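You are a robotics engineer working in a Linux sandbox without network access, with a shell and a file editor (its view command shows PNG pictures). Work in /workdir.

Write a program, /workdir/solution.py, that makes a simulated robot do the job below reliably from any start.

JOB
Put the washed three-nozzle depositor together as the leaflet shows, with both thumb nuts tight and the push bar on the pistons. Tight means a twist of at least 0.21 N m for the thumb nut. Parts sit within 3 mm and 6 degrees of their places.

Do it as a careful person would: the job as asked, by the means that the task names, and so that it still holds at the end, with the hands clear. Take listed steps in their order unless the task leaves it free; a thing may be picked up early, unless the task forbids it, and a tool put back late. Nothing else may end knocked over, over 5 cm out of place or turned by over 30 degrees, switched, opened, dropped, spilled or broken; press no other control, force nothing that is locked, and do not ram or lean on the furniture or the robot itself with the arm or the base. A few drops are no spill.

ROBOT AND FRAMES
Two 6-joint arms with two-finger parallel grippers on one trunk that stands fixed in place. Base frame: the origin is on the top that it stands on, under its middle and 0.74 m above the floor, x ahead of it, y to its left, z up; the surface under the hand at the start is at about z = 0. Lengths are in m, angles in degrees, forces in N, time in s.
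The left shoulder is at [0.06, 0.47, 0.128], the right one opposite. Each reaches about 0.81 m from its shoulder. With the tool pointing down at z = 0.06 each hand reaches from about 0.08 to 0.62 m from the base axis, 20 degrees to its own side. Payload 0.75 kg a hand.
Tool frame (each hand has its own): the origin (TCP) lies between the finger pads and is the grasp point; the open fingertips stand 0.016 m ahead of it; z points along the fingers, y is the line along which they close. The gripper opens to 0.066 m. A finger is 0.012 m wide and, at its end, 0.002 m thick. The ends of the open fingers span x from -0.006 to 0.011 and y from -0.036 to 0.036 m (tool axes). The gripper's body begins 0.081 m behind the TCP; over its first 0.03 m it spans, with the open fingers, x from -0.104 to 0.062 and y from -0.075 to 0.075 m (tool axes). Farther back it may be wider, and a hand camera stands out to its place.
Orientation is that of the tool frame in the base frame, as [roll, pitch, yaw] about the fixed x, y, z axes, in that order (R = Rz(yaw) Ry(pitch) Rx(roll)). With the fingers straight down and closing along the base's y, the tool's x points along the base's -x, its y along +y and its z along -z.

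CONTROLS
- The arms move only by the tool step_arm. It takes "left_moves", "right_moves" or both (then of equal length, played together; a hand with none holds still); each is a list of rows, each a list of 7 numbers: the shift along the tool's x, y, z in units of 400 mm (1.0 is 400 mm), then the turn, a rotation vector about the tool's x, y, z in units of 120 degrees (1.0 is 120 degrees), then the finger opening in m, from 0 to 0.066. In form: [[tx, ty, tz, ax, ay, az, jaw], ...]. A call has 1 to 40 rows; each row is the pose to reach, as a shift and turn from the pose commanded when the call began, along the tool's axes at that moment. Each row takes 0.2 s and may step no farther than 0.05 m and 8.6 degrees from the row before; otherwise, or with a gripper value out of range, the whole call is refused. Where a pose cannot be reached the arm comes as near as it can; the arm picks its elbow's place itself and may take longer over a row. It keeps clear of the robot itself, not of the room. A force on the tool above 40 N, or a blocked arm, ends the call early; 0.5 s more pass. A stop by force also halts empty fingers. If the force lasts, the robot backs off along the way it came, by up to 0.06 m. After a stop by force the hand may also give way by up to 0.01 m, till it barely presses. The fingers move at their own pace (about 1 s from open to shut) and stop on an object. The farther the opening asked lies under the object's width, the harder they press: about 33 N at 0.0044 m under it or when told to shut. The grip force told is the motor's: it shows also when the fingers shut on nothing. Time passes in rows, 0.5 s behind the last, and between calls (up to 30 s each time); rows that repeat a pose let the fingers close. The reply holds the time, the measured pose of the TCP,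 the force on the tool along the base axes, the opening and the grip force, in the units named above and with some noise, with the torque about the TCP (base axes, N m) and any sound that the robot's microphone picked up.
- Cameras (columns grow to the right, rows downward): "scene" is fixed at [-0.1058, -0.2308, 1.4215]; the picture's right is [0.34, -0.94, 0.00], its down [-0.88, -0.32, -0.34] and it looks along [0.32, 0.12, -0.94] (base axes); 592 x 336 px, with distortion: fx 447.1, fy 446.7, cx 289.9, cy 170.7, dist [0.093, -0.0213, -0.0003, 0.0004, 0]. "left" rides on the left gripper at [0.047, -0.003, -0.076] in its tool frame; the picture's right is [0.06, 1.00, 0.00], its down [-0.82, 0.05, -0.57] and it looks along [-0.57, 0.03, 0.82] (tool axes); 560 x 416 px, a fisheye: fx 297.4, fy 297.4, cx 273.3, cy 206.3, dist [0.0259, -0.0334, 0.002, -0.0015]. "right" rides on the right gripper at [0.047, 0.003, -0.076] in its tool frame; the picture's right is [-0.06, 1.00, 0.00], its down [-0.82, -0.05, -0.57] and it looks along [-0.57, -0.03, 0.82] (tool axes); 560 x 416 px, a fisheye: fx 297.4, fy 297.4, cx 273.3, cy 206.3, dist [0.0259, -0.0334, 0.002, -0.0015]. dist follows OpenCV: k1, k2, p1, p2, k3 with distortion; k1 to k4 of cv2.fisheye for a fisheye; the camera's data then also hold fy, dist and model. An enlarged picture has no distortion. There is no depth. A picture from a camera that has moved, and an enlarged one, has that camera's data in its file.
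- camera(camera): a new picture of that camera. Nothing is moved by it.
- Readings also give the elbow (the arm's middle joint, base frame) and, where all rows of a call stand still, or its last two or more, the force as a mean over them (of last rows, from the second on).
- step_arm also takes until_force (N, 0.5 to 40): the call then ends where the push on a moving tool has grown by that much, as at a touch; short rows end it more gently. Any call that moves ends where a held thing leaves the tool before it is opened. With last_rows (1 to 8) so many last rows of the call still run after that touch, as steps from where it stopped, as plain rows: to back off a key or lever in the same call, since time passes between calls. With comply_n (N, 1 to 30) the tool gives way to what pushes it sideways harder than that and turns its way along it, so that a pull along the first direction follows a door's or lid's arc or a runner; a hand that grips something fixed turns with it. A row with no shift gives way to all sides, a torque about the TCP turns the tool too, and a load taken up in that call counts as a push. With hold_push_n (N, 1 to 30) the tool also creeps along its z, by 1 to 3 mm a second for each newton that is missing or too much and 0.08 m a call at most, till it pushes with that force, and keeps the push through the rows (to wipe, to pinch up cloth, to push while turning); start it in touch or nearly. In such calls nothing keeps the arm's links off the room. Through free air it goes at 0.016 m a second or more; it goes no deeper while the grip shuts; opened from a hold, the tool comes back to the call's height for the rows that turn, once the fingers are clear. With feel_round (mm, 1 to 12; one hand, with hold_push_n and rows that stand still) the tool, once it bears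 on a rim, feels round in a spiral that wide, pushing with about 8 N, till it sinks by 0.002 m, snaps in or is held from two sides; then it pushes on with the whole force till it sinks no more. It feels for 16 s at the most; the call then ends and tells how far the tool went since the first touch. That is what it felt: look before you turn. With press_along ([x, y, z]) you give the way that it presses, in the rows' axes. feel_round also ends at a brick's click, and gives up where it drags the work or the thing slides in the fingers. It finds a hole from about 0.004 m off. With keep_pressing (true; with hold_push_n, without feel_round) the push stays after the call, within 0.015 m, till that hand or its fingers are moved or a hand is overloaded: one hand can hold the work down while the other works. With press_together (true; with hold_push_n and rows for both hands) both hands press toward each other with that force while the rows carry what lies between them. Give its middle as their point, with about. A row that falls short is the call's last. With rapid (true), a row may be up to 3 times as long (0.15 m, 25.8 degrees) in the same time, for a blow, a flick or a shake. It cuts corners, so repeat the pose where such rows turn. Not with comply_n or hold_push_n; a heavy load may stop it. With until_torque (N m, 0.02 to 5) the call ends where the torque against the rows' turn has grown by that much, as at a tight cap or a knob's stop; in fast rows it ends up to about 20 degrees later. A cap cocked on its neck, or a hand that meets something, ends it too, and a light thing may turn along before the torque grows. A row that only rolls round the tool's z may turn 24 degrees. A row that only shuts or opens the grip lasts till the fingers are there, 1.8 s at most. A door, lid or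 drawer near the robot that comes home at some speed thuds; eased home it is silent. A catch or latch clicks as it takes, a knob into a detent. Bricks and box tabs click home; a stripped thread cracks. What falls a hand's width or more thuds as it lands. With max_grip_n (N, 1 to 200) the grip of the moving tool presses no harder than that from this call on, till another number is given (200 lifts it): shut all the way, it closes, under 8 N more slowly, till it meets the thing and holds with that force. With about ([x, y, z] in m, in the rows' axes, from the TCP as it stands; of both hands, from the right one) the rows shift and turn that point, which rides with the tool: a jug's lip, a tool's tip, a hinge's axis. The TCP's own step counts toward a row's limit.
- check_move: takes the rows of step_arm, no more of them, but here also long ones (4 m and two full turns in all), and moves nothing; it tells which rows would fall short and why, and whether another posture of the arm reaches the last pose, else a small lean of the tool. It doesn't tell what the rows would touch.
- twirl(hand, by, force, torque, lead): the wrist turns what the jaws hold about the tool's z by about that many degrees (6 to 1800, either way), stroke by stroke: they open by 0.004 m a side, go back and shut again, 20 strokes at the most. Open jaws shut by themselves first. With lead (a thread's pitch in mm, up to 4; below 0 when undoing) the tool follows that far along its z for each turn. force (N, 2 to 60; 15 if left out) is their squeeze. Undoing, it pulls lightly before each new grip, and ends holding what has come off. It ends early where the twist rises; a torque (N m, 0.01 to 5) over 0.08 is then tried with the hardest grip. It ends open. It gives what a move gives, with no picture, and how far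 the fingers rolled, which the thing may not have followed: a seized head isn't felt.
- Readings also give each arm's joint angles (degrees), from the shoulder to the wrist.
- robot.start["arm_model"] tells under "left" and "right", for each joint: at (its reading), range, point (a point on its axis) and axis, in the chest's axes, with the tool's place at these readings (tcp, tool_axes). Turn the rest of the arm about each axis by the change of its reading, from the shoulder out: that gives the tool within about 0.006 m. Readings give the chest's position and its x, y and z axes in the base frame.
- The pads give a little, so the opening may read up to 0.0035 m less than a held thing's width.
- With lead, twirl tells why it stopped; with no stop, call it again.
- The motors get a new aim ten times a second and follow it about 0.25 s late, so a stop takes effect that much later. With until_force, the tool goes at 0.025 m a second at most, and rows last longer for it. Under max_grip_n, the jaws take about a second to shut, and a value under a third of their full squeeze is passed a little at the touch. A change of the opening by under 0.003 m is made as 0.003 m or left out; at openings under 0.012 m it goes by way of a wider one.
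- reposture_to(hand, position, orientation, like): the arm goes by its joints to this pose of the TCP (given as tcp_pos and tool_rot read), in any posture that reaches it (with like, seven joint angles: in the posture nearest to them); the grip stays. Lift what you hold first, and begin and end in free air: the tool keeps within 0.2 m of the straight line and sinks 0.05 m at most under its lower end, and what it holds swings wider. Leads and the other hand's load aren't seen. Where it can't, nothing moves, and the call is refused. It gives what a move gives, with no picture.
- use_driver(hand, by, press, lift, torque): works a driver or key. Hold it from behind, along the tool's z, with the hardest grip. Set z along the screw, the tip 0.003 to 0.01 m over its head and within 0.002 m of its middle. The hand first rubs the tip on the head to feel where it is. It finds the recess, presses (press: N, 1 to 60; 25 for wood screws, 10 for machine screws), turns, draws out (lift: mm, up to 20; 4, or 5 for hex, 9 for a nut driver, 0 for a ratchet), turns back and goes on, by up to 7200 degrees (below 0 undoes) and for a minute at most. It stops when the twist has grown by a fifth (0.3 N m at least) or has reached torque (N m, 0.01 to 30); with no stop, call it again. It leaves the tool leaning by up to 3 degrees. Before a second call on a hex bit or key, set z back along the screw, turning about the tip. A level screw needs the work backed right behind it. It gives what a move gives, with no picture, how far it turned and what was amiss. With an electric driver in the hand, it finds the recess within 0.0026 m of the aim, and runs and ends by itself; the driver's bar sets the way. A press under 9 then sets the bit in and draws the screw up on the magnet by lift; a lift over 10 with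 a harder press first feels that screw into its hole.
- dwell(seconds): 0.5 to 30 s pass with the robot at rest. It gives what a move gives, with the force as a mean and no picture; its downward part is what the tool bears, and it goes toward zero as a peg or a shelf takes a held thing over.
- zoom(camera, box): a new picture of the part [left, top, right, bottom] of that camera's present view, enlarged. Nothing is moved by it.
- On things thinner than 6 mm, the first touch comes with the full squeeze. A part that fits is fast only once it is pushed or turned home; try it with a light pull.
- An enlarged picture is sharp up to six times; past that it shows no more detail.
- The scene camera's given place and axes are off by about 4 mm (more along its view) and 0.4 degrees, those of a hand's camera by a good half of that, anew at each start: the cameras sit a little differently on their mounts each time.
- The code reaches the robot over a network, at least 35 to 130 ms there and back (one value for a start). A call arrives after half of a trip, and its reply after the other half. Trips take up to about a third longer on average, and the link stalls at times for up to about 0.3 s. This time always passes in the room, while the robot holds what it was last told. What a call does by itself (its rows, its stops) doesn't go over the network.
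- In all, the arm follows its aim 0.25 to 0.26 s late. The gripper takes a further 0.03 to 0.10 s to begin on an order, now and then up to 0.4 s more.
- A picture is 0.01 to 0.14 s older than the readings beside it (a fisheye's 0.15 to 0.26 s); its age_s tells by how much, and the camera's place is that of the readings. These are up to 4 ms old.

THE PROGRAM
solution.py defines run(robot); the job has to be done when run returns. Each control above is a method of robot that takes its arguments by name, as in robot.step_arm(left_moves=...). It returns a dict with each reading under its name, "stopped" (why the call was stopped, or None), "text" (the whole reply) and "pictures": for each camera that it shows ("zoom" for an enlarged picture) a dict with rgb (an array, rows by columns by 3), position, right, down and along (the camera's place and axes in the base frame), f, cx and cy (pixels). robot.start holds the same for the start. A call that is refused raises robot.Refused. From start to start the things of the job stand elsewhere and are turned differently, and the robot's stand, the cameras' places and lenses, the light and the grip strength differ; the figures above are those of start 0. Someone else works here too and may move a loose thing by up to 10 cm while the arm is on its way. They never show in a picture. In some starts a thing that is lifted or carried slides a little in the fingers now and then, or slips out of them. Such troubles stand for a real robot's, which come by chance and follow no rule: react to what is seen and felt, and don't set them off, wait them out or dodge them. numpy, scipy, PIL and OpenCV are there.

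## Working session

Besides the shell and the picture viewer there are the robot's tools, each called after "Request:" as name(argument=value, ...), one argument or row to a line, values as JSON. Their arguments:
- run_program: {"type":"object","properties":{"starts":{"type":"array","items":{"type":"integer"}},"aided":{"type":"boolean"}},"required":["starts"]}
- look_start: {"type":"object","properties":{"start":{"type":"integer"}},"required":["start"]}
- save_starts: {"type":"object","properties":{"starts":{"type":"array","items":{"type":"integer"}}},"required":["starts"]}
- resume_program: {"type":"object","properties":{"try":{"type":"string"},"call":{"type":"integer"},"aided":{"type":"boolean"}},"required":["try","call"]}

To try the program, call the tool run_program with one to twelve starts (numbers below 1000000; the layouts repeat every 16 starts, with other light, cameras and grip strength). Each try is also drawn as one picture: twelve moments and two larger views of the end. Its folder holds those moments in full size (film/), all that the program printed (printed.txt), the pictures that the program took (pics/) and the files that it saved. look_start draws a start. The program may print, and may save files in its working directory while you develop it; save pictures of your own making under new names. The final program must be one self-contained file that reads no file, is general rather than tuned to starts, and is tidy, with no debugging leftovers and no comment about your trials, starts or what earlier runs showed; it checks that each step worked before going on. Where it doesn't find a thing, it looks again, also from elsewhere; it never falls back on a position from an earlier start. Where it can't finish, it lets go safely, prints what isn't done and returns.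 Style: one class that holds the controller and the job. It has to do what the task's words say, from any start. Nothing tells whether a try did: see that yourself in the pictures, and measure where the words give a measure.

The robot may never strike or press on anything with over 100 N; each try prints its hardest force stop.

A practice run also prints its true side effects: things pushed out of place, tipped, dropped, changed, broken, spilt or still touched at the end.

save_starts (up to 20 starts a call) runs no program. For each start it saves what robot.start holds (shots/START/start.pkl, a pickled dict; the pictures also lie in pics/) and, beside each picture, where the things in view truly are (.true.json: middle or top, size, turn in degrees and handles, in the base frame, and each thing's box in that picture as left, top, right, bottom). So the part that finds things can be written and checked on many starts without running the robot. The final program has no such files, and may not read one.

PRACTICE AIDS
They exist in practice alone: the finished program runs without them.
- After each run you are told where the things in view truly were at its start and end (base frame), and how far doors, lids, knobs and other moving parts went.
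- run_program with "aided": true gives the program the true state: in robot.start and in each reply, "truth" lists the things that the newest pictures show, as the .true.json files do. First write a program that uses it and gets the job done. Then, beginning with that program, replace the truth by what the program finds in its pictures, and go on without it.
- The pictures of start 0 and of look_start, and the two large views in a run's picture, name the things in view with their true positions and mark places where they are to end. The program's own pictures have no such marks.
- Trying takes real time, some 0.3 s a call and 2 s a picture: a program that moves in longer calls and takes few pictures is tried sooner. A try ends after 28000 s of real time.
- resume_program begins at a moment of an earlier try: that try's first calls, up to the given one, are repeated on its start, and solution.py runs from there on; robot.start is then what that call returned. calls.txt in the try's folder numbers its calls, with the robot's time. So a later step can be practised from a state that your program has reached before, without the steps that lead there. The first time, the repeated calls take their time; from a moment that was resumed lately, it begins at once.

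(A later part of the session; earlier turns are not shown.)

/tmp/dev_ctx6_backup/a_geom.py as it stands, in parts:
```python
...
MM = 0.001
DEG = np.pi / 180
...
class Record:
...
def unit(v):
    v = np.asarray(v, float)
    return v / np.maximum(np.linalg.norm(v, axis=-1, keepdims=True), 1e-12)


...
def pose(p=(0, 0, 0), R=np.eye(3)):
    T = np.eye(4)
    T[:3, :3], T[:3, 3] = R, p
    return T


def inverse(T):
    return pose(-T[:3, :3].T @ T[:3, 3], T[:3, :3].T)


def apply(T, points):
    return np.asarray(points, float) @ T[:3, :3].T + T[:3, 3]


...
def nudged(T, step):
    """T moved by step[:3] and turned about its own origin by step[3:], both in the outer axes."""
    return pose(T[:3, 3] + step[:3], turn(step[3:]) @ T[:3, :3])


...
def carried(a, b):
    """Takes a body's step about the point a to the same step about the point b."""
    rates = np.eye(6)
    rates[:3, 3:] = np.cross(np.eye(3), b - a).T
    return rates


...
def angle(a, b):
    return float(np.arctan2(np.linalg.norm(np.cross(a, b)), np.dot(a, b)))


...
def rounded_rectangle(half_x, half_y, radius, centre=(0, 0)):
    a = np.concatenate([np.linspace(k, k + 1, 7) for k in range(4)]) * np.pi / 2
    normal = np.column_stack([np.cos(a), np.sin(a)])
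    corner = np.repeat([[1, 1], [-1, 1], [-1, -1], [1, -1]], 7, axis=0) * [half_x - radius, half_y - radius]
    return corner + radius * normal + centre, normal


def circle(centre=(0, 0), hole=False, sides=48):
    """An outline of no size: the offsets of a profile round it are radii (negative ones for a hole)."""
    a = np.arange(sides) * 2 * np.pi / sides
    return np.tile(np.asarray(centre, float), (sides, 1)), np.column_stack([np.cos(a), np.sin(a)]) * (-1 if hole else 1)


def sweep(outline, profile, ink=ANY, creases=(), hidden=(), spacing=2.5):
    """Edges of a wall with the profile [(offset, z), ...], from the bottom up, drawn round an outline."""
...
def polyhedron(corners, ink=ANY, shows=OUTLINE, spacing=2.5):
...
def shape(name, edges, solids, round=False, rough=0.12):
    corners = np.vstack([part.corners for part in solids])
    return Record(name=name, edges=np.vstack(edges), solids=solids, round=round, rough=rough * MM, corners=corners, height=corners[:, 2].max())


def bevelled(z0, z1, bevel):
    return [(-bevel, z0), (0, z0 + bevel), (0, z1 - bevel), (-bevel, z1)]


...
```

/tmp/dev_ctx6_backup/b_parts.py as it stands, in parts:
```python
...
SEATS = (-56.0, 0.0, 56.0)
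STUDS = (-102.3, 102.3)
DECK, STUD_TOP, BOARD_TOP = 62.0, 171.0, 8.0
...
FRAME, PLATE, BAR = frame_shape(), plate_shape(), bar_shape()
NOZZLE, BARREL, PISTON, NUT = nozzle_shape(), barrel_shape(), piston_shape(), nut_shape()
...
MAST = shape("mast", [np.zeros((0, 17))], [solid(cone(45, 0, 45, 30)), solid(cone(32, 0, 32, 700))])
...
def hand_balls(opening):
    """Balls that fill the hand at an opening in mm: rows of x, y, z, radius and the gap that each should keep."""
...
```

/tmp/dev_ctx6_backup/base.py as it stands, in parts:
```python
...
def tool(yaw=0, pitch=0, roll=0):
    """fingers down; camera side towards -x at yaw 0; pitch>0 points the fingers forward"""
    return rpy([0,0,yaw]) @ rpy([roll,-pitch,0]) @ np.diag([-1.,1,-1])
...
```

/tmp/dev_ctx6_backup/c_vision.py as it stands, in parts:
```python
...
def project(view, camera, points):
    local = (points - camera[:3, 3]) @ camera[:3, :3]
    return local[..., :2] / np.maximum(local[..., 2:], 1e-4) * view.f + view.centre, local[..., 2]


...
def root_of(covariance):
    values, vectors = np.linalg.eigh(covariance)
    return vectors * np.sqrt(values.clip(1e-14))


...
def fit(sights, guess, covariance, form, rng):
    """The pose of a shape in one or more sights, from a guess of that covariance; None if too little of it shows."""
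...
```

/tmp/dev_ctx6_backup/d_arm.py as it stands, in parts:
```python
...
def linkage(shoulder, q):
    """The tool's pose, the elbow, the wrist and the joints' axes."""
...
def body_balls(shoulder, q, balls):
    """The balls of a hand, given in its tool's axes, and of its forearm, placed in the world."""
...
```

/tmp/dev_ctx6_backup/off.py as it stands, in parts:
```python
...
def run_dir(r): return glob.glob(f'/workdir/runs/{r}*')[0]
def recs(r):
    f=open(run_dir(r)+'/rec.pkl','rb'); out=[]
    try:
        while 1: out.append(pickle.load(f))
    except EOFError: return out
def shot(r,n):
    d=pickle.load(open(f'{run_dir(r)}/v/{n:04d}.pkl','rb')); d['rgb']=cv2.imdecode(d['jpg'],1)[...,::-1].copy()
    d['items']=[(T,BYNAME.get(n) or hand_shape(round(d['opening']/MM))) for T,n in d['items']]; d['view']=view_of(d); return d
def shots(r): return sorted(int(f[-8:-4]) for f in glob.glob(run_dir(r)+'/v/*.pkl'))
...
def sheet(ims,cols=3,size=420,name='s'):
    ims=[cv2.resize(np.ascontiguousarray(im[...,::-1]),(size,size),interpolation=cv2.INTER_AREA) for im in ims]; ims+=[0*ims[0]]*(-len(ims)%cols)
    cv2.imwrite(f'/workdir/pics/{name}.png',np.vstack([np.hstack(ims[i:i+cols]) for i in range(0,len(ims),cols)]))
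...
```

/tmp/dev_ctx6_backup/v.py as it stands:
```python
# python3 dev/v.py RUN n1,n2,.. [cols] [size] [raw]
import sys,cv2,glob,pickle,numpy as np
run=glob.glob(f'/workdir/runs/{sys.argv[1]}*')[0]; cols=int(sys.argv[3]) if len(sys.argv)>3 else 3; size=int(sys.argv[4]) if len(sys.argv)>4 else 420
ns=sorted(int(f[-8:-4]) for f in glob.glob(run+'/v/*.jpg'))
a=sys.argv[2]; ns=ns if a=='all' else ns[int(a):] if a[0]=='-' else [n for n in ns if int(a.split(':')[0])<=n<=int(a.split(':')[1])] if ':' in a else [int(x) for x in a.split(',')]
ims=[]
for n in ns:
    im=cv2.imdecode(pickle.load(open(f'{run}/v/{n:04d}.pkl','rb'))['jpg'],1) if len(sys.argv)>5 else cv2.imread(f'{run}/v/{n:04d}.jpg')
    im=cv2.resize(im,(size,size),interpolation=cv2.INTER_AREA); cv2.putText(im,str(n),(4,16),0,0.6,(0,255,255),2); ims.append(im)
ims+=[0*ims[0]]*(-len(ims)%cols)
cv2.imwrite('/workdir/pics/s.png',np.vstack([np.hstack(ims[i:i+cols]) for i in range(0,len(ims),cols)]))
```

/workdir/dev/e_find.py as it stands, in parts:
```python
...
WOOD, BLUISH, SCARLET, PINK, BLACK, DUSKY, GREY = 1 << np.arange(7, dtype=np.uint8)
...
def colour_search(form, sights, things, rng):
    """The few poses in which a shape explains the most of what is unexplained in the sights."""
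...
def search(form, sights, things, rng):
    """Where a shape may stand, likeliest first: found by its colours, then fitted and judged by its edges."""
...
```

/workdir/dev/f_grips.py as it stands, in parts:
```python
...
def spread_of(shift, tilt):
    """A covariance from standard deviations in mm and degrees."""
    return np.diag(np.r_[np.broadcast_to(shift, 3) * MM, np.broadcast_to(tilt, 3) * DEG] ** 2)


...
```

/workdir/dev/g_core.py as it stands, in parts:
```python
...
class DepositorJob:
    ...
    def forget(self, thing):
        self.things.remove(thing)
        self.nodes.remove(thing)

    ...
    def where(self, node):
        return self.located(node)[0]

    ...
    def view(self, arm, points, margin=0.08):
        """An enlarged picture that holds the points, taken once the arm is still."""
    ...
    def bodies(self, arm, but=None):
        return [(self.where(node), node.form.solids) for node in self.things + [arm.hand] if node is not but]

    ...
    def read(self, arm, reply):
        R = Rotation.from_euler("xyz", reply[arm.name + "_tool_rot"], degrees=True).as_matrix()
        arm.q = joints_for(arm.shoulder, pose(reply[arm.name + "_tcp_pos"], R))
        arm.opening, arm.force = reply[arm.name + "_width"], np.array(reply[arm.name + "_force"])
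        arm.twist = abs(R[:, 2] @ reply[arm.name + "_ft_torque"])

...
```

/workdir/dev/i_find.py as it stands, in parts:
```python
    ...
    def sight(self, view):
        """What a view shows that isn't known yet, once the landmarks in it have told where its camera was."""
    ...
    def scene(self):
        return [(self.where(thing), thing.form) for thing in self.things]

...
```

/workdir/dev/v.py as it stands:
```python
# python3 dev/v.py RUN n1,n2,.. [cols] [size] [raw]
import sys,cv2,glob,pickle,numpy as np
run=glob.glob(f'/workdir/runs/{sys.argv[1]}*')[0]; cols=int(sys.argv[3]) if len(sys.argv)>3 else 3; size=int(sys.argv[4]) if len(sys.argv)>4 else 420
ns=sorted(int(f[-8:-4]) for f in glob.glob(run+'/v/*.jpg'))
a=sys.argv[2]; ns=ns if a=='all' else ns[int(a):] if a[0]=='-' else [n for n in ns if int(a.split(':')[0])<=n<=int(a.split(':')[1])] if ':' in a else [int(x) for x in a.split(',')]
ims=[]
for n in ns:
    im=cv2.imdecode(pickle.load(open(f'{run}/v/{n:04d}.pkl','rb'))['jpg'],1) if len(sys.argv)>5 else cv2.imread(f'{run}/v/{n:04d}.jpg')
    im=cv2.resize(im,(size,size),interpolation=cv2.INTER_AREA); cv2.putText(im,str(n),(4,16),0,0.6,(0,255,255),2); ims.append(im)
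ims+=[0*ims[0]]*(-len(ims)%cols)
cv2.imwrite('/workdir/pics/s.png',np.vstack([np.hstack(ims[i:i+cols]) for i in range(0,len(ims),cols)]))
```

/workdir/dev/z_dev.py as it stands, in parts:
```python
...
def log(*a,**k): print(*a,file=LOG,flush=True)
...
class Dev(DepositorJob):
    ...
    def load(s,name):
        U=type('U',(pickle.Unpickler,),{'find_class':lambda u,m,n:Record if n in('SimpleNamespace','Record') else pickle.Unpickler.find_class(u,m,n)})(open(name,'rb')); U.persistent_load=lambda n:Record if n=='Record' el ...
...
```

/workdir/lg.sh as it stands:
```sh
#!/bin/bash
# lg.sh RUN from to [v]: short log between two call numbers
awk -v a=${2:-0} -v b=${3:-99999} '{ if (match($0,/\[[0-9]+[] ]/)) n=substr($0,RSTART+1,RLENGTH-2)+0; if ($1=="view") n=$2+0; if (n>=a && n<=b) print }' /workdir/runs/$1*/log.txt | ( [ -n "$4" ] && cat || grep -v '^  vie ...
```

```bash
cd /workdir; cat dev/d_arm.py | sed -n 1,116p; python3 dev/v.py 030_start9 133:160 5 330 >/dev/null; ls runs/030_start9/v | tr '\n' ' ' | cut -c1-900
```

```text
# ---------------------------------------------------------------- the arms
# Joints: waist, shoulder, elbow, forearm roll, wrist pitch, wrist roll. These functions take arrays of any shape.

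UPPER_ARM, FOREARM, WRIST_TO_TOOL, KINK = 0.3059, 0.30, 0.20, 11.31 * DEG
LOWEST = np.array([-150, -95, 23, -168, 12, -170]) * DEG
HIGHEST = np.array([150, 66, 150, 168, 121, 170]) * DEG
TOOL_AXES = np.array([[0.0, 0, 1], [0, 1, 0], [-1, 0, 0]])
DOWN = np.diag([-1.0, 1, -1])
NO_MOVE = np.array([0.04, 0.08, 0.08, 0.1, 0.1, 0.15]) * DEG


def about(axis, angles):
    angles = np.asarray(angles, float)[..., None, None]
    cross = np.cross(np.eye(3), axis)
    return np.eye(3) + np.sin(angles) * cross + (1 - np.cos(angles)) * (cross @ cross)


def poses(p, R):
    T = np.zeros(np.broadcast_shapes(np.shape(p)[:-1], R.shape[:-2]) + (4, 4))
    T[..., :3, :3], T[..., :3, 3], T[..., 3, 3] = R, p, 1
    return T


def linkage(shoulder, q):
    """The tool's pose, the elbow, the wrist and the joints' axes."""
    waist = about(Z, q[..., 0])
    elbow = shoulder + (waist @ about(Y, q[..., 1] + KINK))[..., 2] * UPPER_ARM
    forearm = waist @ about(Y, q[..., 1] + q[..., 2] - np.pi / 2) @ about(X, q[..., 3])
    wrist = elbow + forearm[..., 0] * FOREARM
    R = forearm @ about(Y, q[..., 4]) @ about(X, q[..., 5]) @ TOOL_AXES
    axes = np.stack([waist[..., 2], waist[..., 1], waist[..., 1], forearm[..., 0], forearm[..., 1], R[..., 2]], axis=-2)
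    return Record(tool=poses(wrist + R[..., 2] * WRIST_TO_TOOL, R), elbow=elbow, wrist=wrist, axes=axes)


def joints_for(shoulder, T):
    """The joints that put the tool at T; beyond its reach the arm comes out straight, which is past its limits."""
    x, y, z = np.moveaxis(T[..., :3, 3] - T[..., :3, 2] * WRIST_TO_TOOL - shoulder, -1, 0)
    bend = np.arccos(np.clip((x * x + y * y + z * z - UPPER_ARM ** 2 - FOREARM ** 2) / (2 * UPPER_ARM * FOREARM), -1, 1))
    waist, elbow = np.arctan2(y, x), bend + KINK
    lean = np.arctan2(np.hypot(x, y), z) - np.arctan2(FOREARM * np.sin(bend), UPPER_ARM + FOREARM * np.cos(bend)) - KINK
    M = about(Y, np.pi / 2 - lean - elbow) @ about(Z, -waist) @ T[..., :3, :3] @ TOOL_AXES.T
    return np.stack([waist, lean, elbow, np.arctan2(M[..., 1, 0], -M[..., 2, 0]), np.arccos(M[..., 0, 0].clip(-1, 1)),
                     np.arctan2(M[..., 0, 1], M[..., 0, 2])], axis=-1)


def gravity_torques(shoulder, arm):
    """What the arm's weight puts on each joint, in N m."""
    hand = arm.tool[..., :3, 3] - 0.1 * arm.tool[..., :3, 2] - 0.02 * arm.tool[..., :3, 0]
    upper, fore = 0.7 * arm.elbow + 0.3 * shoulder, 0.4 * arm.elbow + 0.6 * arm.wrist
    at_wrist = 0.9 * (hand - arm.wrist)
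    at_elbow = 0.9 * (hand - arm.elbow) + 0.75 * (fore - arm.elbow)
    at_shoulder = 0.9 * (hand - shoulder) + 0.75 * (fore - shoulder) + 0.8 * (upper - shoulder)
    moments = np.stack([at_shoulder, at_shoulder, at_elbow, at_wrist, at_wrist, at_wrist], axis=-2)
    return (np.cross(moments, -9.8 * Z) * arm.axes).sum(axis=-1)


def friction_lag(shoulder, q):
    """How far each joint stays behind its command."""
    load = abs(gravity_torques(shoulder, linkage(shoulder, q))[1])
    return np.array([0.1, 0.42 + 0.08 * load, 0.42, 0.18, 0.24, 0.16]) * DEG


def strain(q):
    """A cost for postures near the joints' limits, infinite beyond them, and for a stretched arm, which is unsteady."""
    room = np.minimum(q - LOWEST, HIGHEST - q)
    cost = ((1 - room / (np.array([10, 10, 22, 50, 16, 20]) * DEG)).clip(0) ** 2).sum(axis=-1)
    cost = cost + ((60 * DEG - q[..., 2]).clip(0) / (18 * DEG)) ** 2
    return np.where(room.min(axis=-1) < 0, np.inf, cost + 0.1 * q[..., 3] ** 2 + 0.02 * q[..., 5] ** 2)


def body_balls(shoulder, q, balls):
    """The balls of a hand, given in its tool's axes, and of its forearm, placed in the world."""
    arm = linkage(shoulder, q)
    centres = balls[:, :3] @ np.swapaxes(arm.tool[..., :3, :3], -1, -2) + arm.tool[..., None, :3, 3]
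    along = np.linspace(0.15, 1, 6)[:, None]
    forearm = arm.wrist[..., None, :] * (1 - along) + arm.elbow[..., None, :] * along
    return np.concatenate([centres, forearm], axis=-2), np.vstack([balls[:, 3:], np.tile([0.035, 0.015], (6, 1))])


def gaps(points, T, form, within):
    """Distances from points to a shape, good where they are less than within (one number, or one for each point)."""
    local = T[:3, :3].T @ points.reshape(-1, 3).T - (T[:3, 3] @ T[:3, :3])[:, None]
    distance = np.broadcast_to(within, points.shape[:-1]).flatten()
    near = np.flatnonzero(outside_of(local, form.corners) < distance)
    local = local[:, near]
    for part in form.solids if len(near) else ():
        close = outside_of(local, part.corners) < distance[near]
        to_part = (part.planes[:, :3] @ local[:, close] + part.planes[:, 3:]).max(axis=0, initial=-1)
        distance[near[close]] = np.minimum(distance[near[close]], to_part)
    return distance.reshape(points.shape[:-1])


def outside_of(columns, corners):
    """How far points, given as columns, lie outside the box round the corners."""
    low, high = corners.min(axis=0)[:, None], corners.max(axis=0)[:, None]
    return (np.abs(columns - (low + high) / 2) - (high - low) / 2).max(axis=0)


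def rows_needed(shoulder, a, b, shift, rotation):
    """Into how many steps the way between two postures must be cut to keep each under a shift and a rotation."""
    tools = linkage(shoulder, np.linspace(a, b, 5)).tool
    steps = np.array([step_between(A, B) for A, B in zip(tools, tools[1:])])
    return 1 + int(4 * max(np.linalg.norm(steps[:, :3], axis=1).max() / shift, np.linalg.norm(steps[:, 3:], axis=1).max() / rotation))


def rows_between(shoulder, a, b):
    return list(np.linspace(a, b, 1 + rows_needed(shoulder, a, b, 0.048, 8.4 * DEG))[1:])


def eased(a, b, shoulder):
    """Postures from a to b that slow down toward the end, where the arm would else cut the corner."""
    count = rows_needed(shoulder, a, b, 0.04, 7.6 * DEG)
    steps = np.r_[0.5, np.ones(count - 1), 0.4, 0.1]
    return [a + (b - a) * share for share in np.cumsum(steps) / steps.sum()]
0004.jpg 0004.pkl 0007.jpg 0007.pkl 0010.jpg 0010.pkl 0013.jpg 0013.pkl 0016.jpg 0016.pkl 0019.jpg 0019.pkl 0022.jpg 0022.pkl 0026.jpg 0026.pkl 0029.jpg 0029.pkl 0032.jpg 0032.pkl 0035.jpg 0035.pkl 0038.jpg 0038.pkl 0043.jpg 0043.pkl 0051.jpg 0051.pkl 0054.jpg 0054.pkl 0057.jpg 0057.pkl 0063.jpg 0063.pkl 0066.jpg 0066.pkl 0074.jpg 0074.pkl 0077.jpg 0077.pkl 0080.jpg 0080.pkl 0096.jpg 0096.pkl 0099.jpg 0099.pkl 0107.jpg 0107.pkl 0114.jpg 0114.pkl 0117.jpg 0117.pkl 0120.jpg 0120.pkl 0135.jpg 0135.pkl 0138.jpg 0138.pkl 0142.jpg 0142.pkl 0147.jpg 0147.pkl 0154.jpg 0154.pkl 0158.jpg 0158.pkl 0162.jpg 0162.pkl 0166.jpg 0166.pkl 0169.jpg 0169.pkl 0172.jpg 0172.pkl 0175.jpg 0175.pkl 0178.jpg 0178.pkl 0181.jpg 0181.pkl 0185.jpg 0185.pkl 0188.jpg 0188.pkl 0191.jpg 0191.pkl 0194.jpg 0194.pkl 0197.jpg 0197.pkl 0200.jpg 0200.pkl 0204.jpg 0204.pkl 0207.jpg 0207.pkl 0211.jpg 0211.pkl 0214.jpg 0214.pkl 
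```

View /workdir/pics/s.png

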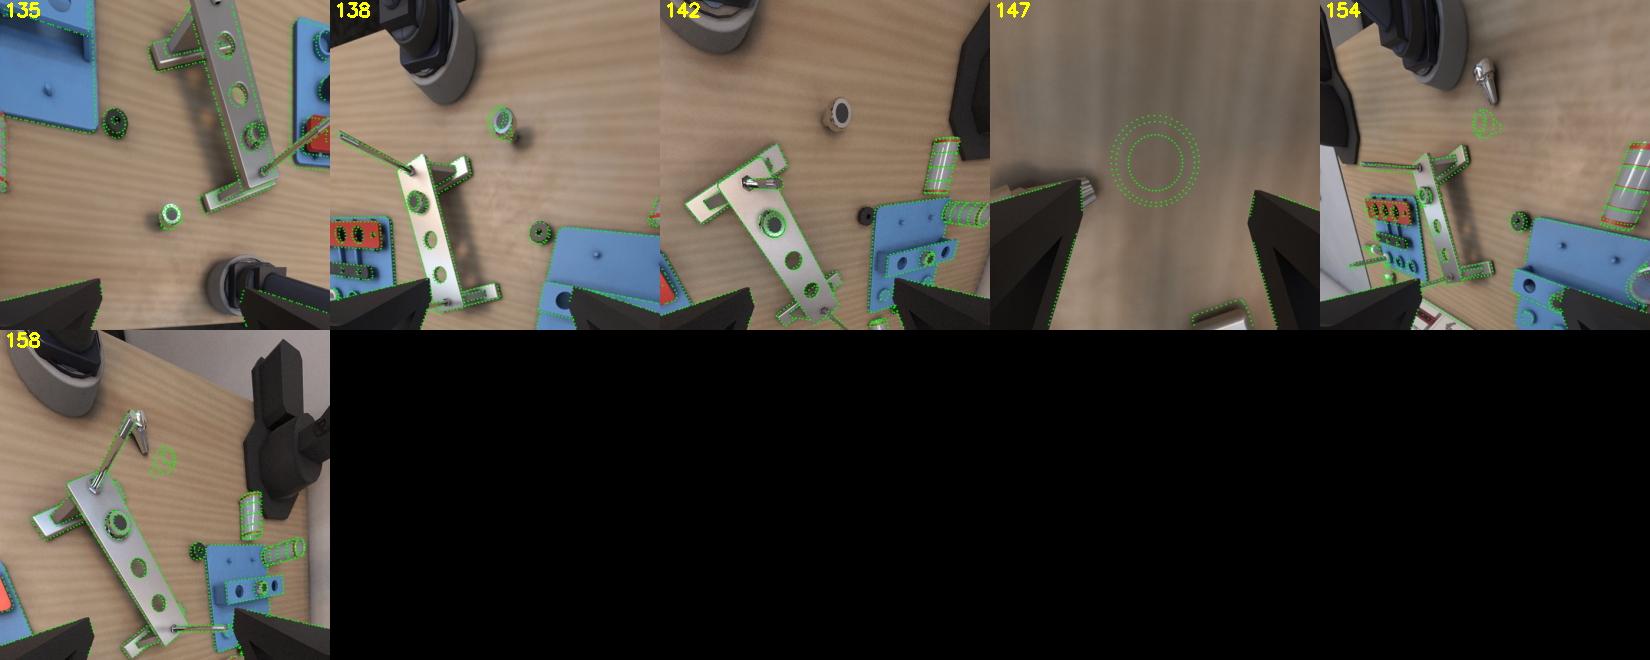

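```bash
cd /workdir; cat >> dev/off.py <<'EOF'
def job_from(r,pk):
    s=Dev.__new__(Dev); s.shot=None; s.seen_truth={}; s.say=print; s.take=lambda r:None; s.robot=Record(start=None,truth=None); s.load(f'{run_dir(r)}/{pk}.pkl'); return s
def views_of(s,r,ns):
    out=[]
    for n in ns:
        d=shot(r,n); v=d['view']; v.arm=getattr(s,d['hand']); v.q=d['q']; v.opening=d['opening']; v.raw=d['rgb']; v.n=n; v.truth=d['truth']; out.append(v)
    return out
PAL={WOOD:(220,190,140),BLUISH:(60,120,230),SCARLET:(230,0,0),PINK:(255,150,200),BLACK:(0,0,0),DUSKY:(90,90,90),GREY:(220,220,220)}
def colour_im(g):
    c=np.zeros(g.colours.shape+(3,),np.uint8)
    for k,v in PAL.items(): c[g.colours==k]=v
    c[(g.colours&g.explained>0)&(g.colours!=WOOD)]=(120,200,120)
    return cv2.resize(c,g.view.raw.shape[1::-1],interpolation=cv2.INTER_NEAREST)
EOF
cat > /tmp/t.py <<'EOF'
exec(open('/workdir/dev/off.py').read())
s=job_from('030_start9','sb147'); V=views_of(s,'030_start9',[154,158,162])
for t in list(s.things):
    if t.form in (NOZZLE,NUT) and t.parent is None and np.linalg.norm(s.where(t)[:2,3]-(.1,.125))<.15: s.forget(t)
S=[s.sight(v) for v in V]
t=[t for t in V[0].truth if 'nozzle' in t['name'] and t['centre'][0]<.1][0]; print(t)
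for e in colour_search(NOZZLE,S,s.scene(),s.rng):
    slack=spread_of(3, 10) if e.free else spread_of((3, 3, 0.5), (0.2, 0.2, 4)); to=carried(apply(e.pose,Z*.022),e.pose[:3,3])
    f=fit(e.sights[:5],e.pose,to@slack@to.T,NOZZLE,np.random.default_rng(1))
    print(np.round(apply(e.pose,Z*.022)*1e3),'tilt %.0f'%(angle(e.pose[:3,2],Z)/DEG),e.free,'fill %.2f'%e.fill,len(e.sights),f and '%.2f'%f.support)
ims=[]
for g in S:
    im=g.view.raw.copy()
    for part in MAST.solids:
        for x,y in project(g.view,g.camera,part.corners[part.corners[:,2]<.1])[0]: cv2.circle(im,(int(x),int(y)),2,(0,255,0),-1)
    ims+=[im,colour_im(g)]
sheet(ims[0::2]+ims[1::2],3,500)
EOF
python3 /tmp/t.py
```

```text
{'name': 'depositor nozzle', 'centre': [0.057, 0.105, 0.012], 'size': [0.03, 0.03, 0.044], 'yaw': -107.0, 'tilt': 72, 'foot_top_z': [-0.013, 0.037]}
[187.  35.  22.] tilt 0 False fill 0.29 2 0.12
[233. 194.  22.] tilt 0 False fill 0.21 1 0.40
[ 12. -44.  22.] tilt 0 False fill 0.13 2 0.27
[ 289. -140.   40.] tilt 0 False fill 0.19 1 0.31
[ 56. 106.  22.] tilt 0 False fill 0.05 2 0.26
[227. 197.  22.] tilt 169 True fill 0.88 3 0.50
[226. 195.  21.] tilt 176 True fill 0.86 3 0.48
[229. 200.  22.] tilt 162 True fill 0.84 3 0.52
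[232. 192.  23.] tilt 156 True fill 0.81 3 0.46
[ 52. 102.  25.] tilt 162 True fill 0.50 3 0.28
```

View /workdir/pics/s.png

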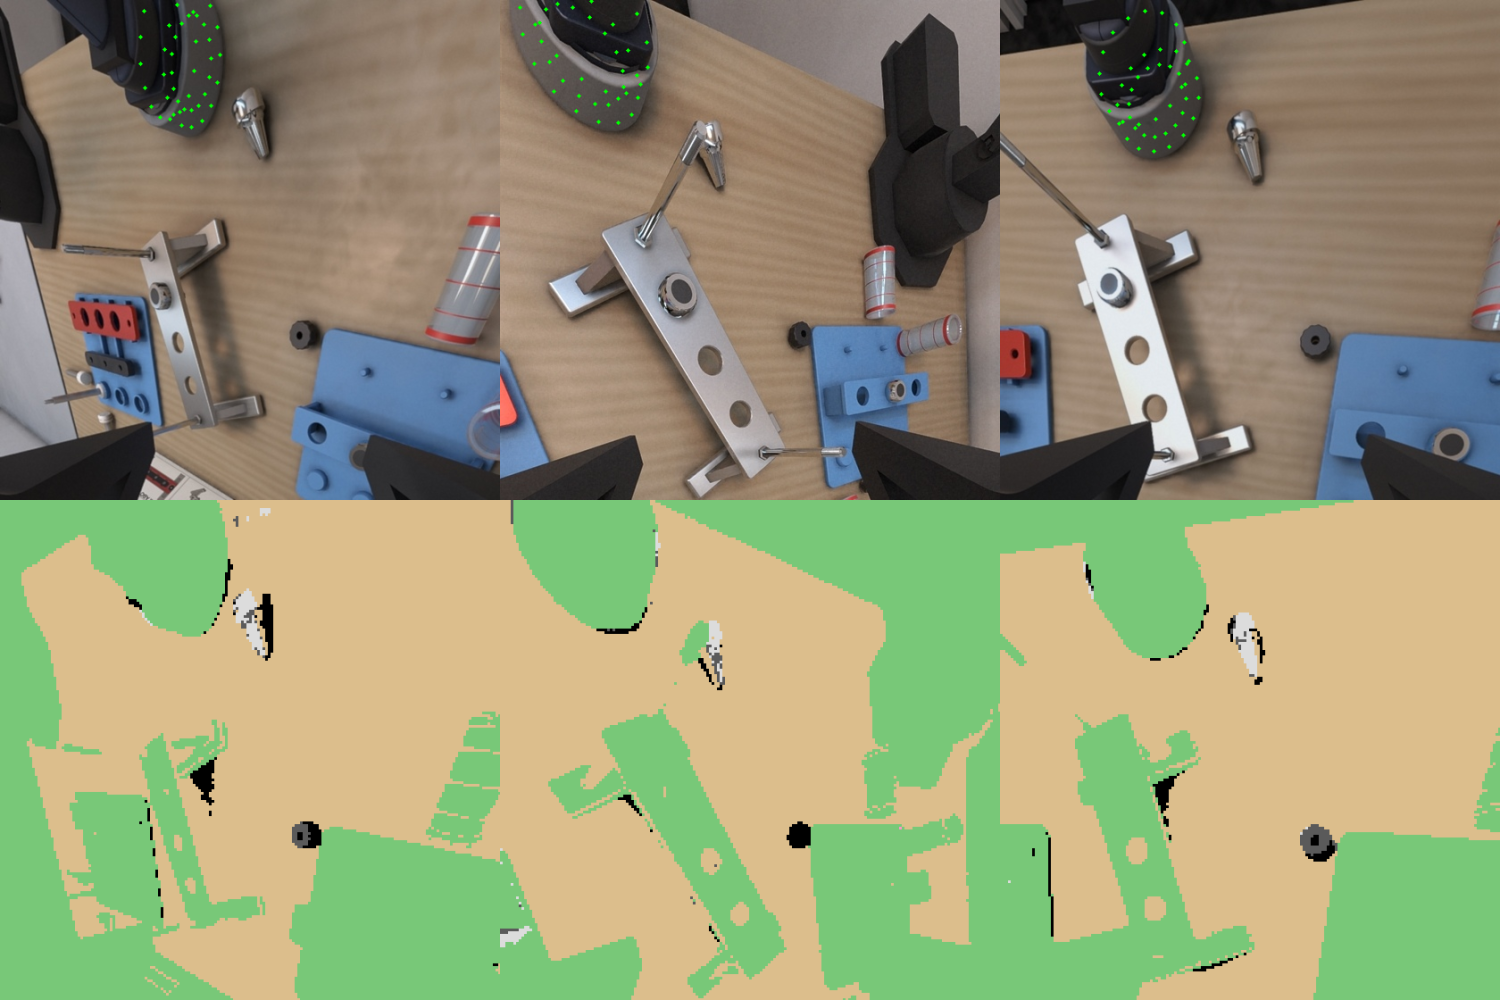

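```bash
cd /workdir; grep -H "meet the robot" runs/0[23]*/log.txt | sed 's/step_arm: //; s/out of reach, approached as far as the arm can//; s/the arm would meet the robot.s body//' | cut -c1-150; cat > /tmp/t.py <<'EOF'
exec(open('/workdir/dev/off.py').read())
import re
for f in glob.glob('/workdir/runs/0[23]*/log.txt'):
    r=f.split('/')[-2]
    for l in open(f):
        if 'meet the robot' in l:
            n=int(re.search(r'\[(\d+)\]',l).group(1)); R=[x for x in recs(r) if x['n']==n]
            if not R: continue
            x=R[0]; sh=np.array([.06,.47 if x['arm']=='left' else -.47,.128])
            for nm,q in (('got',x['q']),('aim',x['aim'])):
                c,sz=body_balls(sh,q,hand_balls(66)); d=np.linalg.norm(c[:,:2],axis=1)-sz[:,0]; k=d.argmin(); L=linkage(sh,q)
                print(r,n,nm,'tcp',np.round(L.tool[:3,3]*1e3),'wrist',np.round(L.wrist*1e3),'min gap to axis %.0f at'%(d[k]*1e3),np.round(c[k]*1e3),np.round(q/DEG))
EOF
python3 /tmp/t.py | grep got; cat > /tmp/t.py <<'EOF'
exec(open('/workdir/dev/off.py').read())
ims=[]
for st in range(16,32):
    r=f'02[89]_start{st}'; d=shot(r,shots(r)[5]); im=d['rgb'].copy()
    for rad,z in ((58,0),(58,100)):
        for x,y in project(d['view'],d['cam'],np.array([[rad*np.cos(a),rad*np.sin(a),z] for a in np.arange(0,6.3,.2)])*MM)[0]: cv2.circle(im,(int(x),int(y)),3,(0,255,0),-1)
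    ims.append(im)
sheet(ims,8,200)
EOF
python3 /tmp/t.py
```

```text
runs/026_start15/log.txt:  [316] left hand : row 7 (row 7: ; short by 0.005 m and 3.0 degrees)
runs/026_start15/log.txt:  [317] left hand : row 1 (row 1: ; short by 0.003 m and 3.0 degrees)
runs/026_start15/log.txt:(-89.0 -30.7 178.5|27)   [318] left hand : row 1 (row 1: ; short by 0.003 m and 3.0 degrees)
runs/026_start15/log.txt:(-88.7 -30.5 178.4|28)   [319] left hand : row 1 (row 1: ; short by 0.004 m and 3.0 degrees)
runs/026_start15/log.txt:  [332] right hand : row 17 (row 17: ; short by 0.008 m and 7.0 degrees)
runs/027_start0/log.txt:  [739] right hand : row 15 (row 15: ; short by 0.007 m and 1.0 degrees)
runs/030_start13/log.txt:  [150] left hand : row 20 (row 20: ; short by 0.004 m and 2.0 degrees) | head pan, tilt: [14.0, 59.5]
runs/030_start9/log.txt:  [150] right hand : row 21 (row 21: ; short by 0.035 m and 6.0 degrees)
027_start0 739 got tcp [-51. -67. 397.] wrist [-144. -121.  565.] min gap to axis 62 at [-55. -30. 388.] [ 120.   21.   33.  -39.  120. -111.]
026_start15 316 got tcp [145.  16. 151.] wrist [ 35.  95. 298.] min gap to axis 18 at [ -9.  39. 190.] [-94.   8. 106.  47.  52.  56.]
026_start15 317 got tcp [145.  16. 151.] wrist [ 34.  95. 298.] min gap to axis 17 at [-10.  38. 190.] [-94.   8. 106.  47.  52.  55.]
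026_start15 318 got tcp [145.  16. 151.] wrist [ 35.  95. 297.] min gap to axis 17 at [-10.  38. 190.] [-94.   8. 106.  47.  52.  55.]
026_start15 319 got tcp [145.  16. 150.] wrist [ 35.  95. 297.] min gap to axis 17 at [-10.  38. 190.] [-94.   8. 106.  47.  52.  55.]
026_start15 332 got tcp [ 16. -72. 248.] wrist [-21. -90. 444.] min gap to axis 8 at [-29.  -6. 365.] [102.   6.  80. -11.  91. -10.]
030_start13 150 got tcp [ 50. 104. 257.] wrist [-15.  64. 442.] min gap to axis 25 at [-39.  26. 336.] [-100.   11.   73.   17.  110.   42.]
030_start9 150 got tcp [ 89. -24. 285.] wrist [-30. -27. 446.] min gap to axis -14 at [ -6.   6. 358.] [101.  20.  60. -37. 105. -51.]
```

View /workdir/pics/s.png

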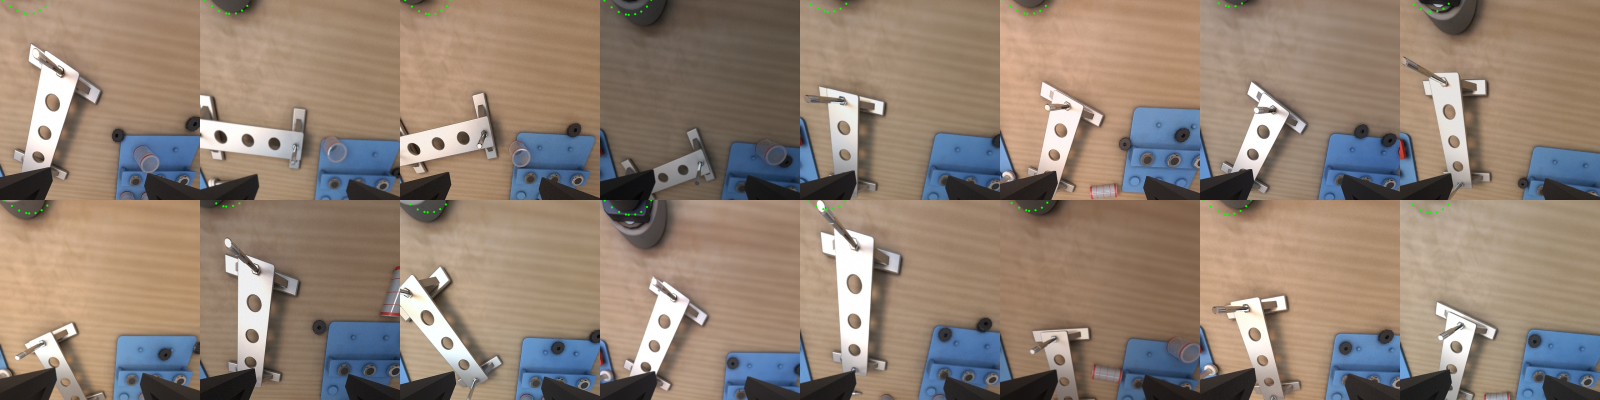

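```bash
cd /workdir; grep -E "^ *(149|150|151)\b" runs/030_start9/calls.txt runs/030_start13/calls.txt | cut -c1-200; cat > /tmp/t.py <<'EOF'
exec(open('/workdir/dev/off.py').read())
for r,ns in (('030_start9',(149,150,152,153)),('030_start13',(146,148,149,150,152))):
    for x in recs(r):
        if x['n'] in ns:
            sh=np.array([.06,.47 if x['arm']=='left' else -.47,.128]); print(r,x['n'],x['arm'],np.round(x['q']/DEG),np.round(linkage(sh,x['q']).tool[:3,3]*1e3),x['stopped'])
EOF
python3 /tmp/t.py; python3 - <<'EOF'
import cv2,glob,numpy as np
ims=[]
for st in (0,9,13,3,7,11):
    f=glob.glob(f'/workdir/shots/{st}/pics/*scene.png')[0]; im=cv2.imread(f); ims.append(cv2.resize(im,(560,int(560*im.shape[0]/im.shape[1])))[:330]); ims[-1]=np.pad(ims[-1],((0,330-ims[-1].shape[0]),(0,0),(0,0)))
cv2.imwrite('/workdir/pics/s.png',np.vstack([np.hstack(ims[:3]),np.hstack(ims[3:])]))
EOF
```

```text
runs/030_start9/calls.txt:149 244.6 s step_arm
runs/030_start9/calls.txt:150 249.5 s step_arm
runs/030_start9/calls.txt:151 252.1 s dwell
runs/030_start13/calls.txt:149 210.2 s zoom
runs/030_start13/calls.txt:150 214.8 s step_arm
runs/030_start13/calls.txt:151 217.4 s dwell
030_start9 149 left [ -4. -30. 105.  -2. 104.  -8.] [256. 450. 295.] None
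030_start9 150 right [101.  20.  60. -37. 105. -51.] [ 89. -24. 285.] out of reach
030_start9 152 left [ 16. -39. 120. -43. 106.   1.] [212. 377. 301.] None
030_start13 150 left [-100.   11.   73.   17.  110.   42.] [ 50. 104. 257.] out of reach
030_start13 152 left [ -4. -28. 103.  -0. 106.  -1.] [259. 454. 296.] None
```

View /workdir/pics/s.png

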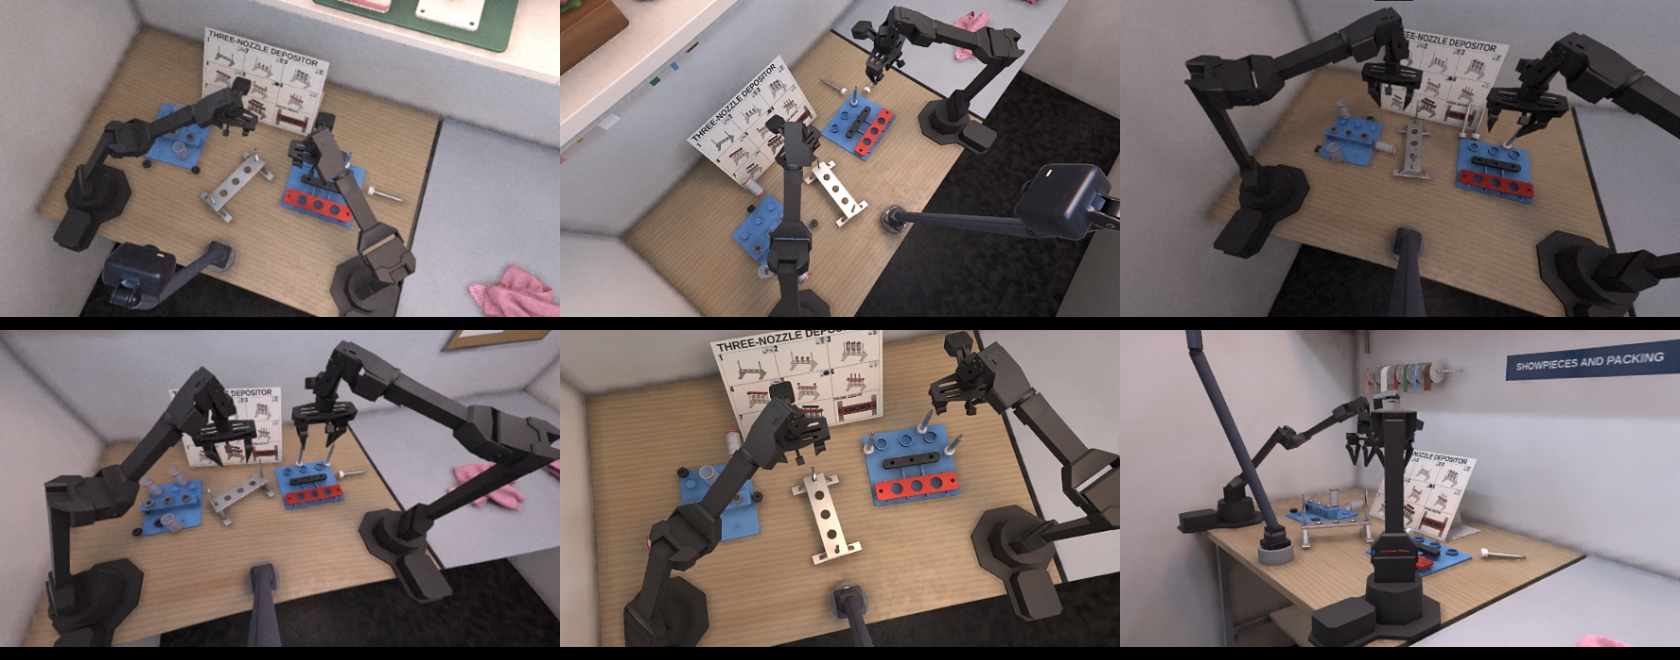

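```bash
cd /workdir; ./lg.sh 030_start9 322 356 v | grep view | cut -c1-200; python3 dev/v.py 030_start9 334,337,356 3 520 >/dev/null
```

```text
 view 334 left f581 piston d:0.58(0.6,0.1) frame:0.50(1.4,0.1) nozzle:0.61(3.0,2.0)
 view 337 left f1012 frame:0.64(6.4,0.3) nozzle:0.77(5.7,1.8)
 view 341 right f654 barrel d:0.89(1.2,0.1) frame:0.40(4.4,0.5) nozzle:0.80(3.3,1.1)
 view 356 right f540 barrel d:0.91(0.0,0.0) frame:0.46(1.3,0.6) nozzle:0.73(1.8,0.9)
```

View /workdir/pics/s.png

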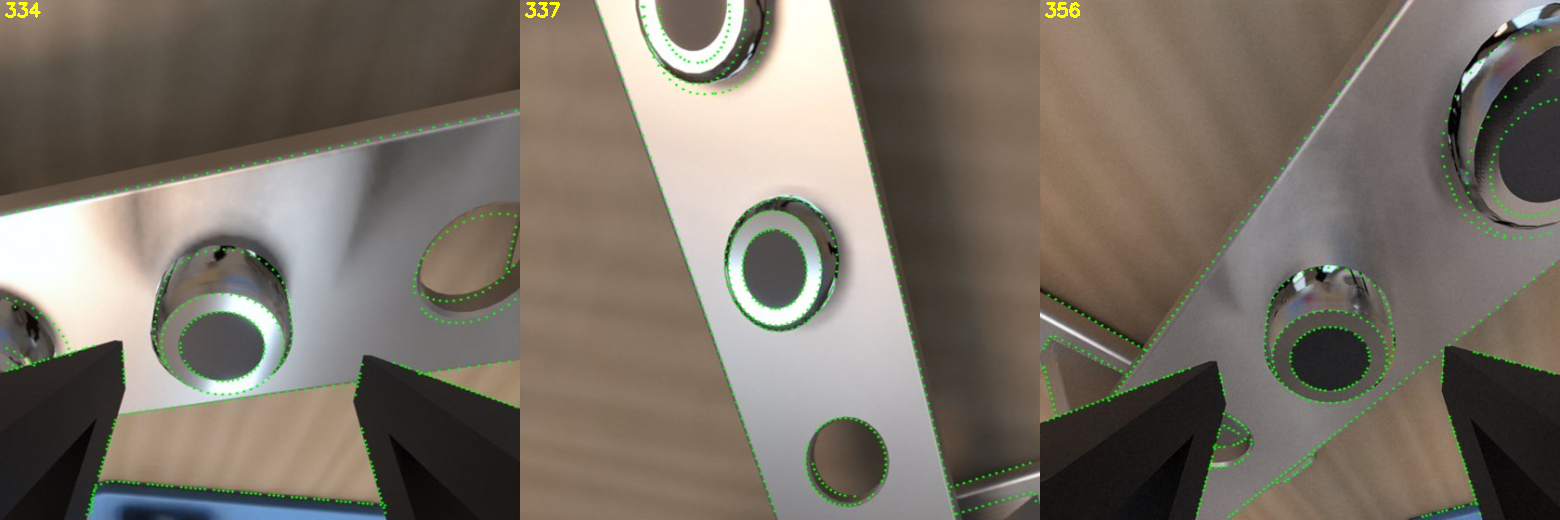

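```bash
cd /workdir; sed -n 95,165p dev/a_geom.py; cat > dev/fr_test.py <<'EOF'
exec(open('/workdir/dev/off.py').read())
def variant(deck=(),feet=(),holes=(1,)):
    edges = [sweep(rounded_rectangle(116, 28.4, 3.6), bevelled(53, DECK, 0.6),creases=deck)]
    edges += [sweep(circle((x, 0), True, 24), [(-13.3, 53), (-13.3, DECK)], creases=holes) for x in SEATS]
    for x in STUDS:
        leg = [(x + a, b * half, z) for a in (-5.9, 5.9) for b in (-1, 1) for half, z in ((50, 11), (26.5, 53))]
        edges += [sweep(rounded_rectangle(13.2, 70, 2, (x, 0)), bevelled(0, 11, 1),creases=feet), polyhedron(leg),
                  sweep(circle((x, 0)), [(4, DECK + 5), (4, STUD_TOP - 1.9), (3, STUD_TOP)], hidden=(0,))]
    return shape('frame',edges,FRAME.solids)
VS=[FRAME,variant((2,)),variant((3,)),variant((2,),(2,))]
rows=[]
for r in ('026_start2','026_start15','027_start0','027_start15','027_start9','027_start13','030_start9','030_start13'):
    for n in shots(r):
        d=pickle.load(open(f'{run_dir(r)}/v/{n:04d}.pkl','rb'))
        if d['f']<480 or not any(f=='frame' for _,f in d['items']): continue
        F=[T for T,f in d['items'] if f=='frame'][0]
        on=lambda name:[T for T,f in d['items'] if f==name and abs((inverse(F)@T)[1,3])<.004 and abs(T[2,3]-(.032 if name=='nozzle' else .062))<.006]
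        ns=[T for T in on('nozzle') if not any(np.linalg.norm((T-B)[:2,3])<.02 for B in on('barrel'))]
        if not ns or d['held']=='frame': continue
        d=shot(r,n); bodies=lambda but:[(T,f.solids) for T,f in d['items'] if not np.allclose(T,but)]
        for N in ns:
            g=fit([Record(view=d['view'],camera=d['cam'],bodies=bodies(N))],N,spread_of(3,1),NOZZLE,np.random.default_rng(0))
            if not g or g.support<.6 or g.count<25: continue
            top=apply(g.pose,Z*.044); ray=unit(top-d['cam'][:3,3]); row=[]
            for v in VS:
                res=[]
                for seed in (0,1,2):
                    rng=np.random.default_rng(seed); cov=spread_of(2,.4)
                    f=fit([Record(view=d['view'],camera=d['cam'],bodies=bodies(F))],nudged(F,root_of(cov)@rng.normal(size=6)*.6),cov,v,rng)
                    if not f: res.append((np.nan,np.nan)); continue
                    e=min([apply(f.pose,np.array([x,0,76])*MM)-top for x in SEATS],key=np.linalg.norm); res.append((np.linalg.norm(e-ray*(e@ray))*1e3,f.support))
                row.append(res)
            rows.append(row); break
R=np.array(rows); print(R.shape)
for k in range(len(VS)):
    e=R[:,k,:,0].ravel(); print(k,'err median %.2f p80 %.2f p95 %.2f'%tuple(np.nanpercentile(e,(50,80,95))),'support median %.2f p5 %.2f'%tuple(np.nanpercentile(R[:,k,:,1],(50,5))))
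EOF
python3 dev/fr_test.py
```

```text
# solids, for occlusion and clearance. A row of the table holds the piece's middle, its
# span, the normals of its two faces, the direction out of its ink, the ink, and whether
# it shows as an outline, as a crease or as both.

ANY, RED, BLUE, DARK, BAND = range(5)
OUTLINE, CREASE = 1, 2


def edge_rows(a, b, n1, n2, out, ink, shows, spacing=2.5):
    count = np.ceil(np.linalg.norm(b - a, axis=1) / spacing - 0.013).astype(int).clip(0)
    i = np.repeat(np.arange(len(a)), count)
    along = (np.arange(len(i)) - (np.cumsum(count) - count)[i] + 0.5) / count[i]
    return np.column_stack([(a[i] + (b - a)[i] * along[:, None]) * MM, (b - a)[i] / count[i, None] * MM,
                            n1[i], n2[i], unit(out[i]), np.full(len(i), ink), np.full(len(i), shows)])


def rounded_rectangle(half_x, half_y, radius, centre=(0, 0)):
    a = np.concatenate([np.linspace(k, k + 1, 7) for k in range(4)]) * np.pi / 2
    normal = np.column_stack([np.cos(a), np.sin(a)])
    corner = np.repeat([[1, 1], [-1, 1], [-1, -1], [1, -1]], 7, axis=0) * [half_x - radius, half_y - radius]
    return corner + radius * normal + centre, normal


def circle(centre=(0, 0), hole=False, sides=48):
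    """An outline of no size: the offsets of a profile round it are radii (negative ones for a hole)."""
    a = np.arange(sides) * 2 * np.pi / sides
    return np.tile(np.asarray(centre, float), (sides, 1)), np.column_stack([np.cos(a), np.sin(a)]) * (-1 if hole else 1)


def sweep(outline, profile, ink=ANY, creases=(), hidden=(), spacing=2.5):
    """Edges of a wall with the profile [(offset, z), ...], from the bottom up, drawn round an outline."""
    points, normal = outline
    profile = np.asarray(profile, float)
    rings = [np.column_stack([points + offset * normal, np.full(len(points), z)]) for offset, z in profile]
    slopes = np.vstack([[1, 0], unit(np.diff(profile, axis=0)), [-1, 0]])
    between = unit(normal + np.roll(normal, -1, axis=0))
    faces = [np.column_stack([dz * between, np.full(len(points), -dr)]) for dr, dz in slopes]
    rows = []
    for k, ring in enumerate(rings):
        convex = slopes[k, 0] * slopes[k + 1, 1] - slopes[k, 1] * slopes[k + 1, 0] > 0
        piece = (ring, np.roll(ring, -1, axis=0), faces[k], faces[k + 1], faces[k] + faces[k + 1])
        if convex and k not in hidden:
            rows.append(edge_rows(*piece, ink, OUTLINE, spacing))
        if k in creases:
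            rows.append(edge_rows(*piece, ANY, CREASE, spacing))
        if k and profile[k, 1] - profile[k - 1, 1] > 2 and np.cross(np.r_[ring[1, :2] - ring[0, :2], 0], faces[k][0])[2] < 0:
            before = np.roll(faces[k], 1, axis=0)
            rows.append(edge_rows(rings[k - 1], ring, before, faces[k], before + faces[k], ink, OUTLINE, spacing))
    return np.vstack(rows)


def painted(radius, z, out, ink, facing=None):
    """The border of a painted band on a cylinder (out: +1 or -1 along z), or of a disc facing up."""
    radial = np.column_stack([circle()[1], np.zeros(48)])
    ring = radial * radius + Z * z
    between = unit(radial + np.roll(radial, -1, axis=0))
    normal = between if facing is None else np.tile(facing, (48, 1))
    away = np.tile(Z * out, (48, 1)) if facing is None else between * out
    return edge_rows(ring, np.roll(ring, -1, axis=0), normal, normal, away, ink, CREASE)


def polyhedron(corners, ink=ANY, shows=OUTLINE, spacing=2.5):
    corners = np.asarray(corners, float)
    hull = ConvexHull(corners)
    normals = hull.equations[:, :3]
    found = [(*np.delete(hull.simplices[i], k), i, j) for i in range(len(normals))
             for k, j in enumerate(hull.neighbors[i]) if i < j and normals[i] @ normals[j] < 0.9999]
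    a, b, i, j = np.array(found).T
    return edge_rows(corners[a], corners[b], normals[i], normals[j], normals[i] + normals[j], ink, shows, spacing)


(112, 4, 3, 2)
0 err median 0.83 p80 1.59 p95 3.60 support median 0.64 p5 0.51
1 err median 0.70 p80 1.34 p95 3.09 support median 0.63 p5 0.48
2 err median 0.67 p80 1.26 p95 3.53 support median 0.56 p5 0.44
3 err median 0.65 p80 1.23 p95 1.95 support median 0.61 p5 0.46
```

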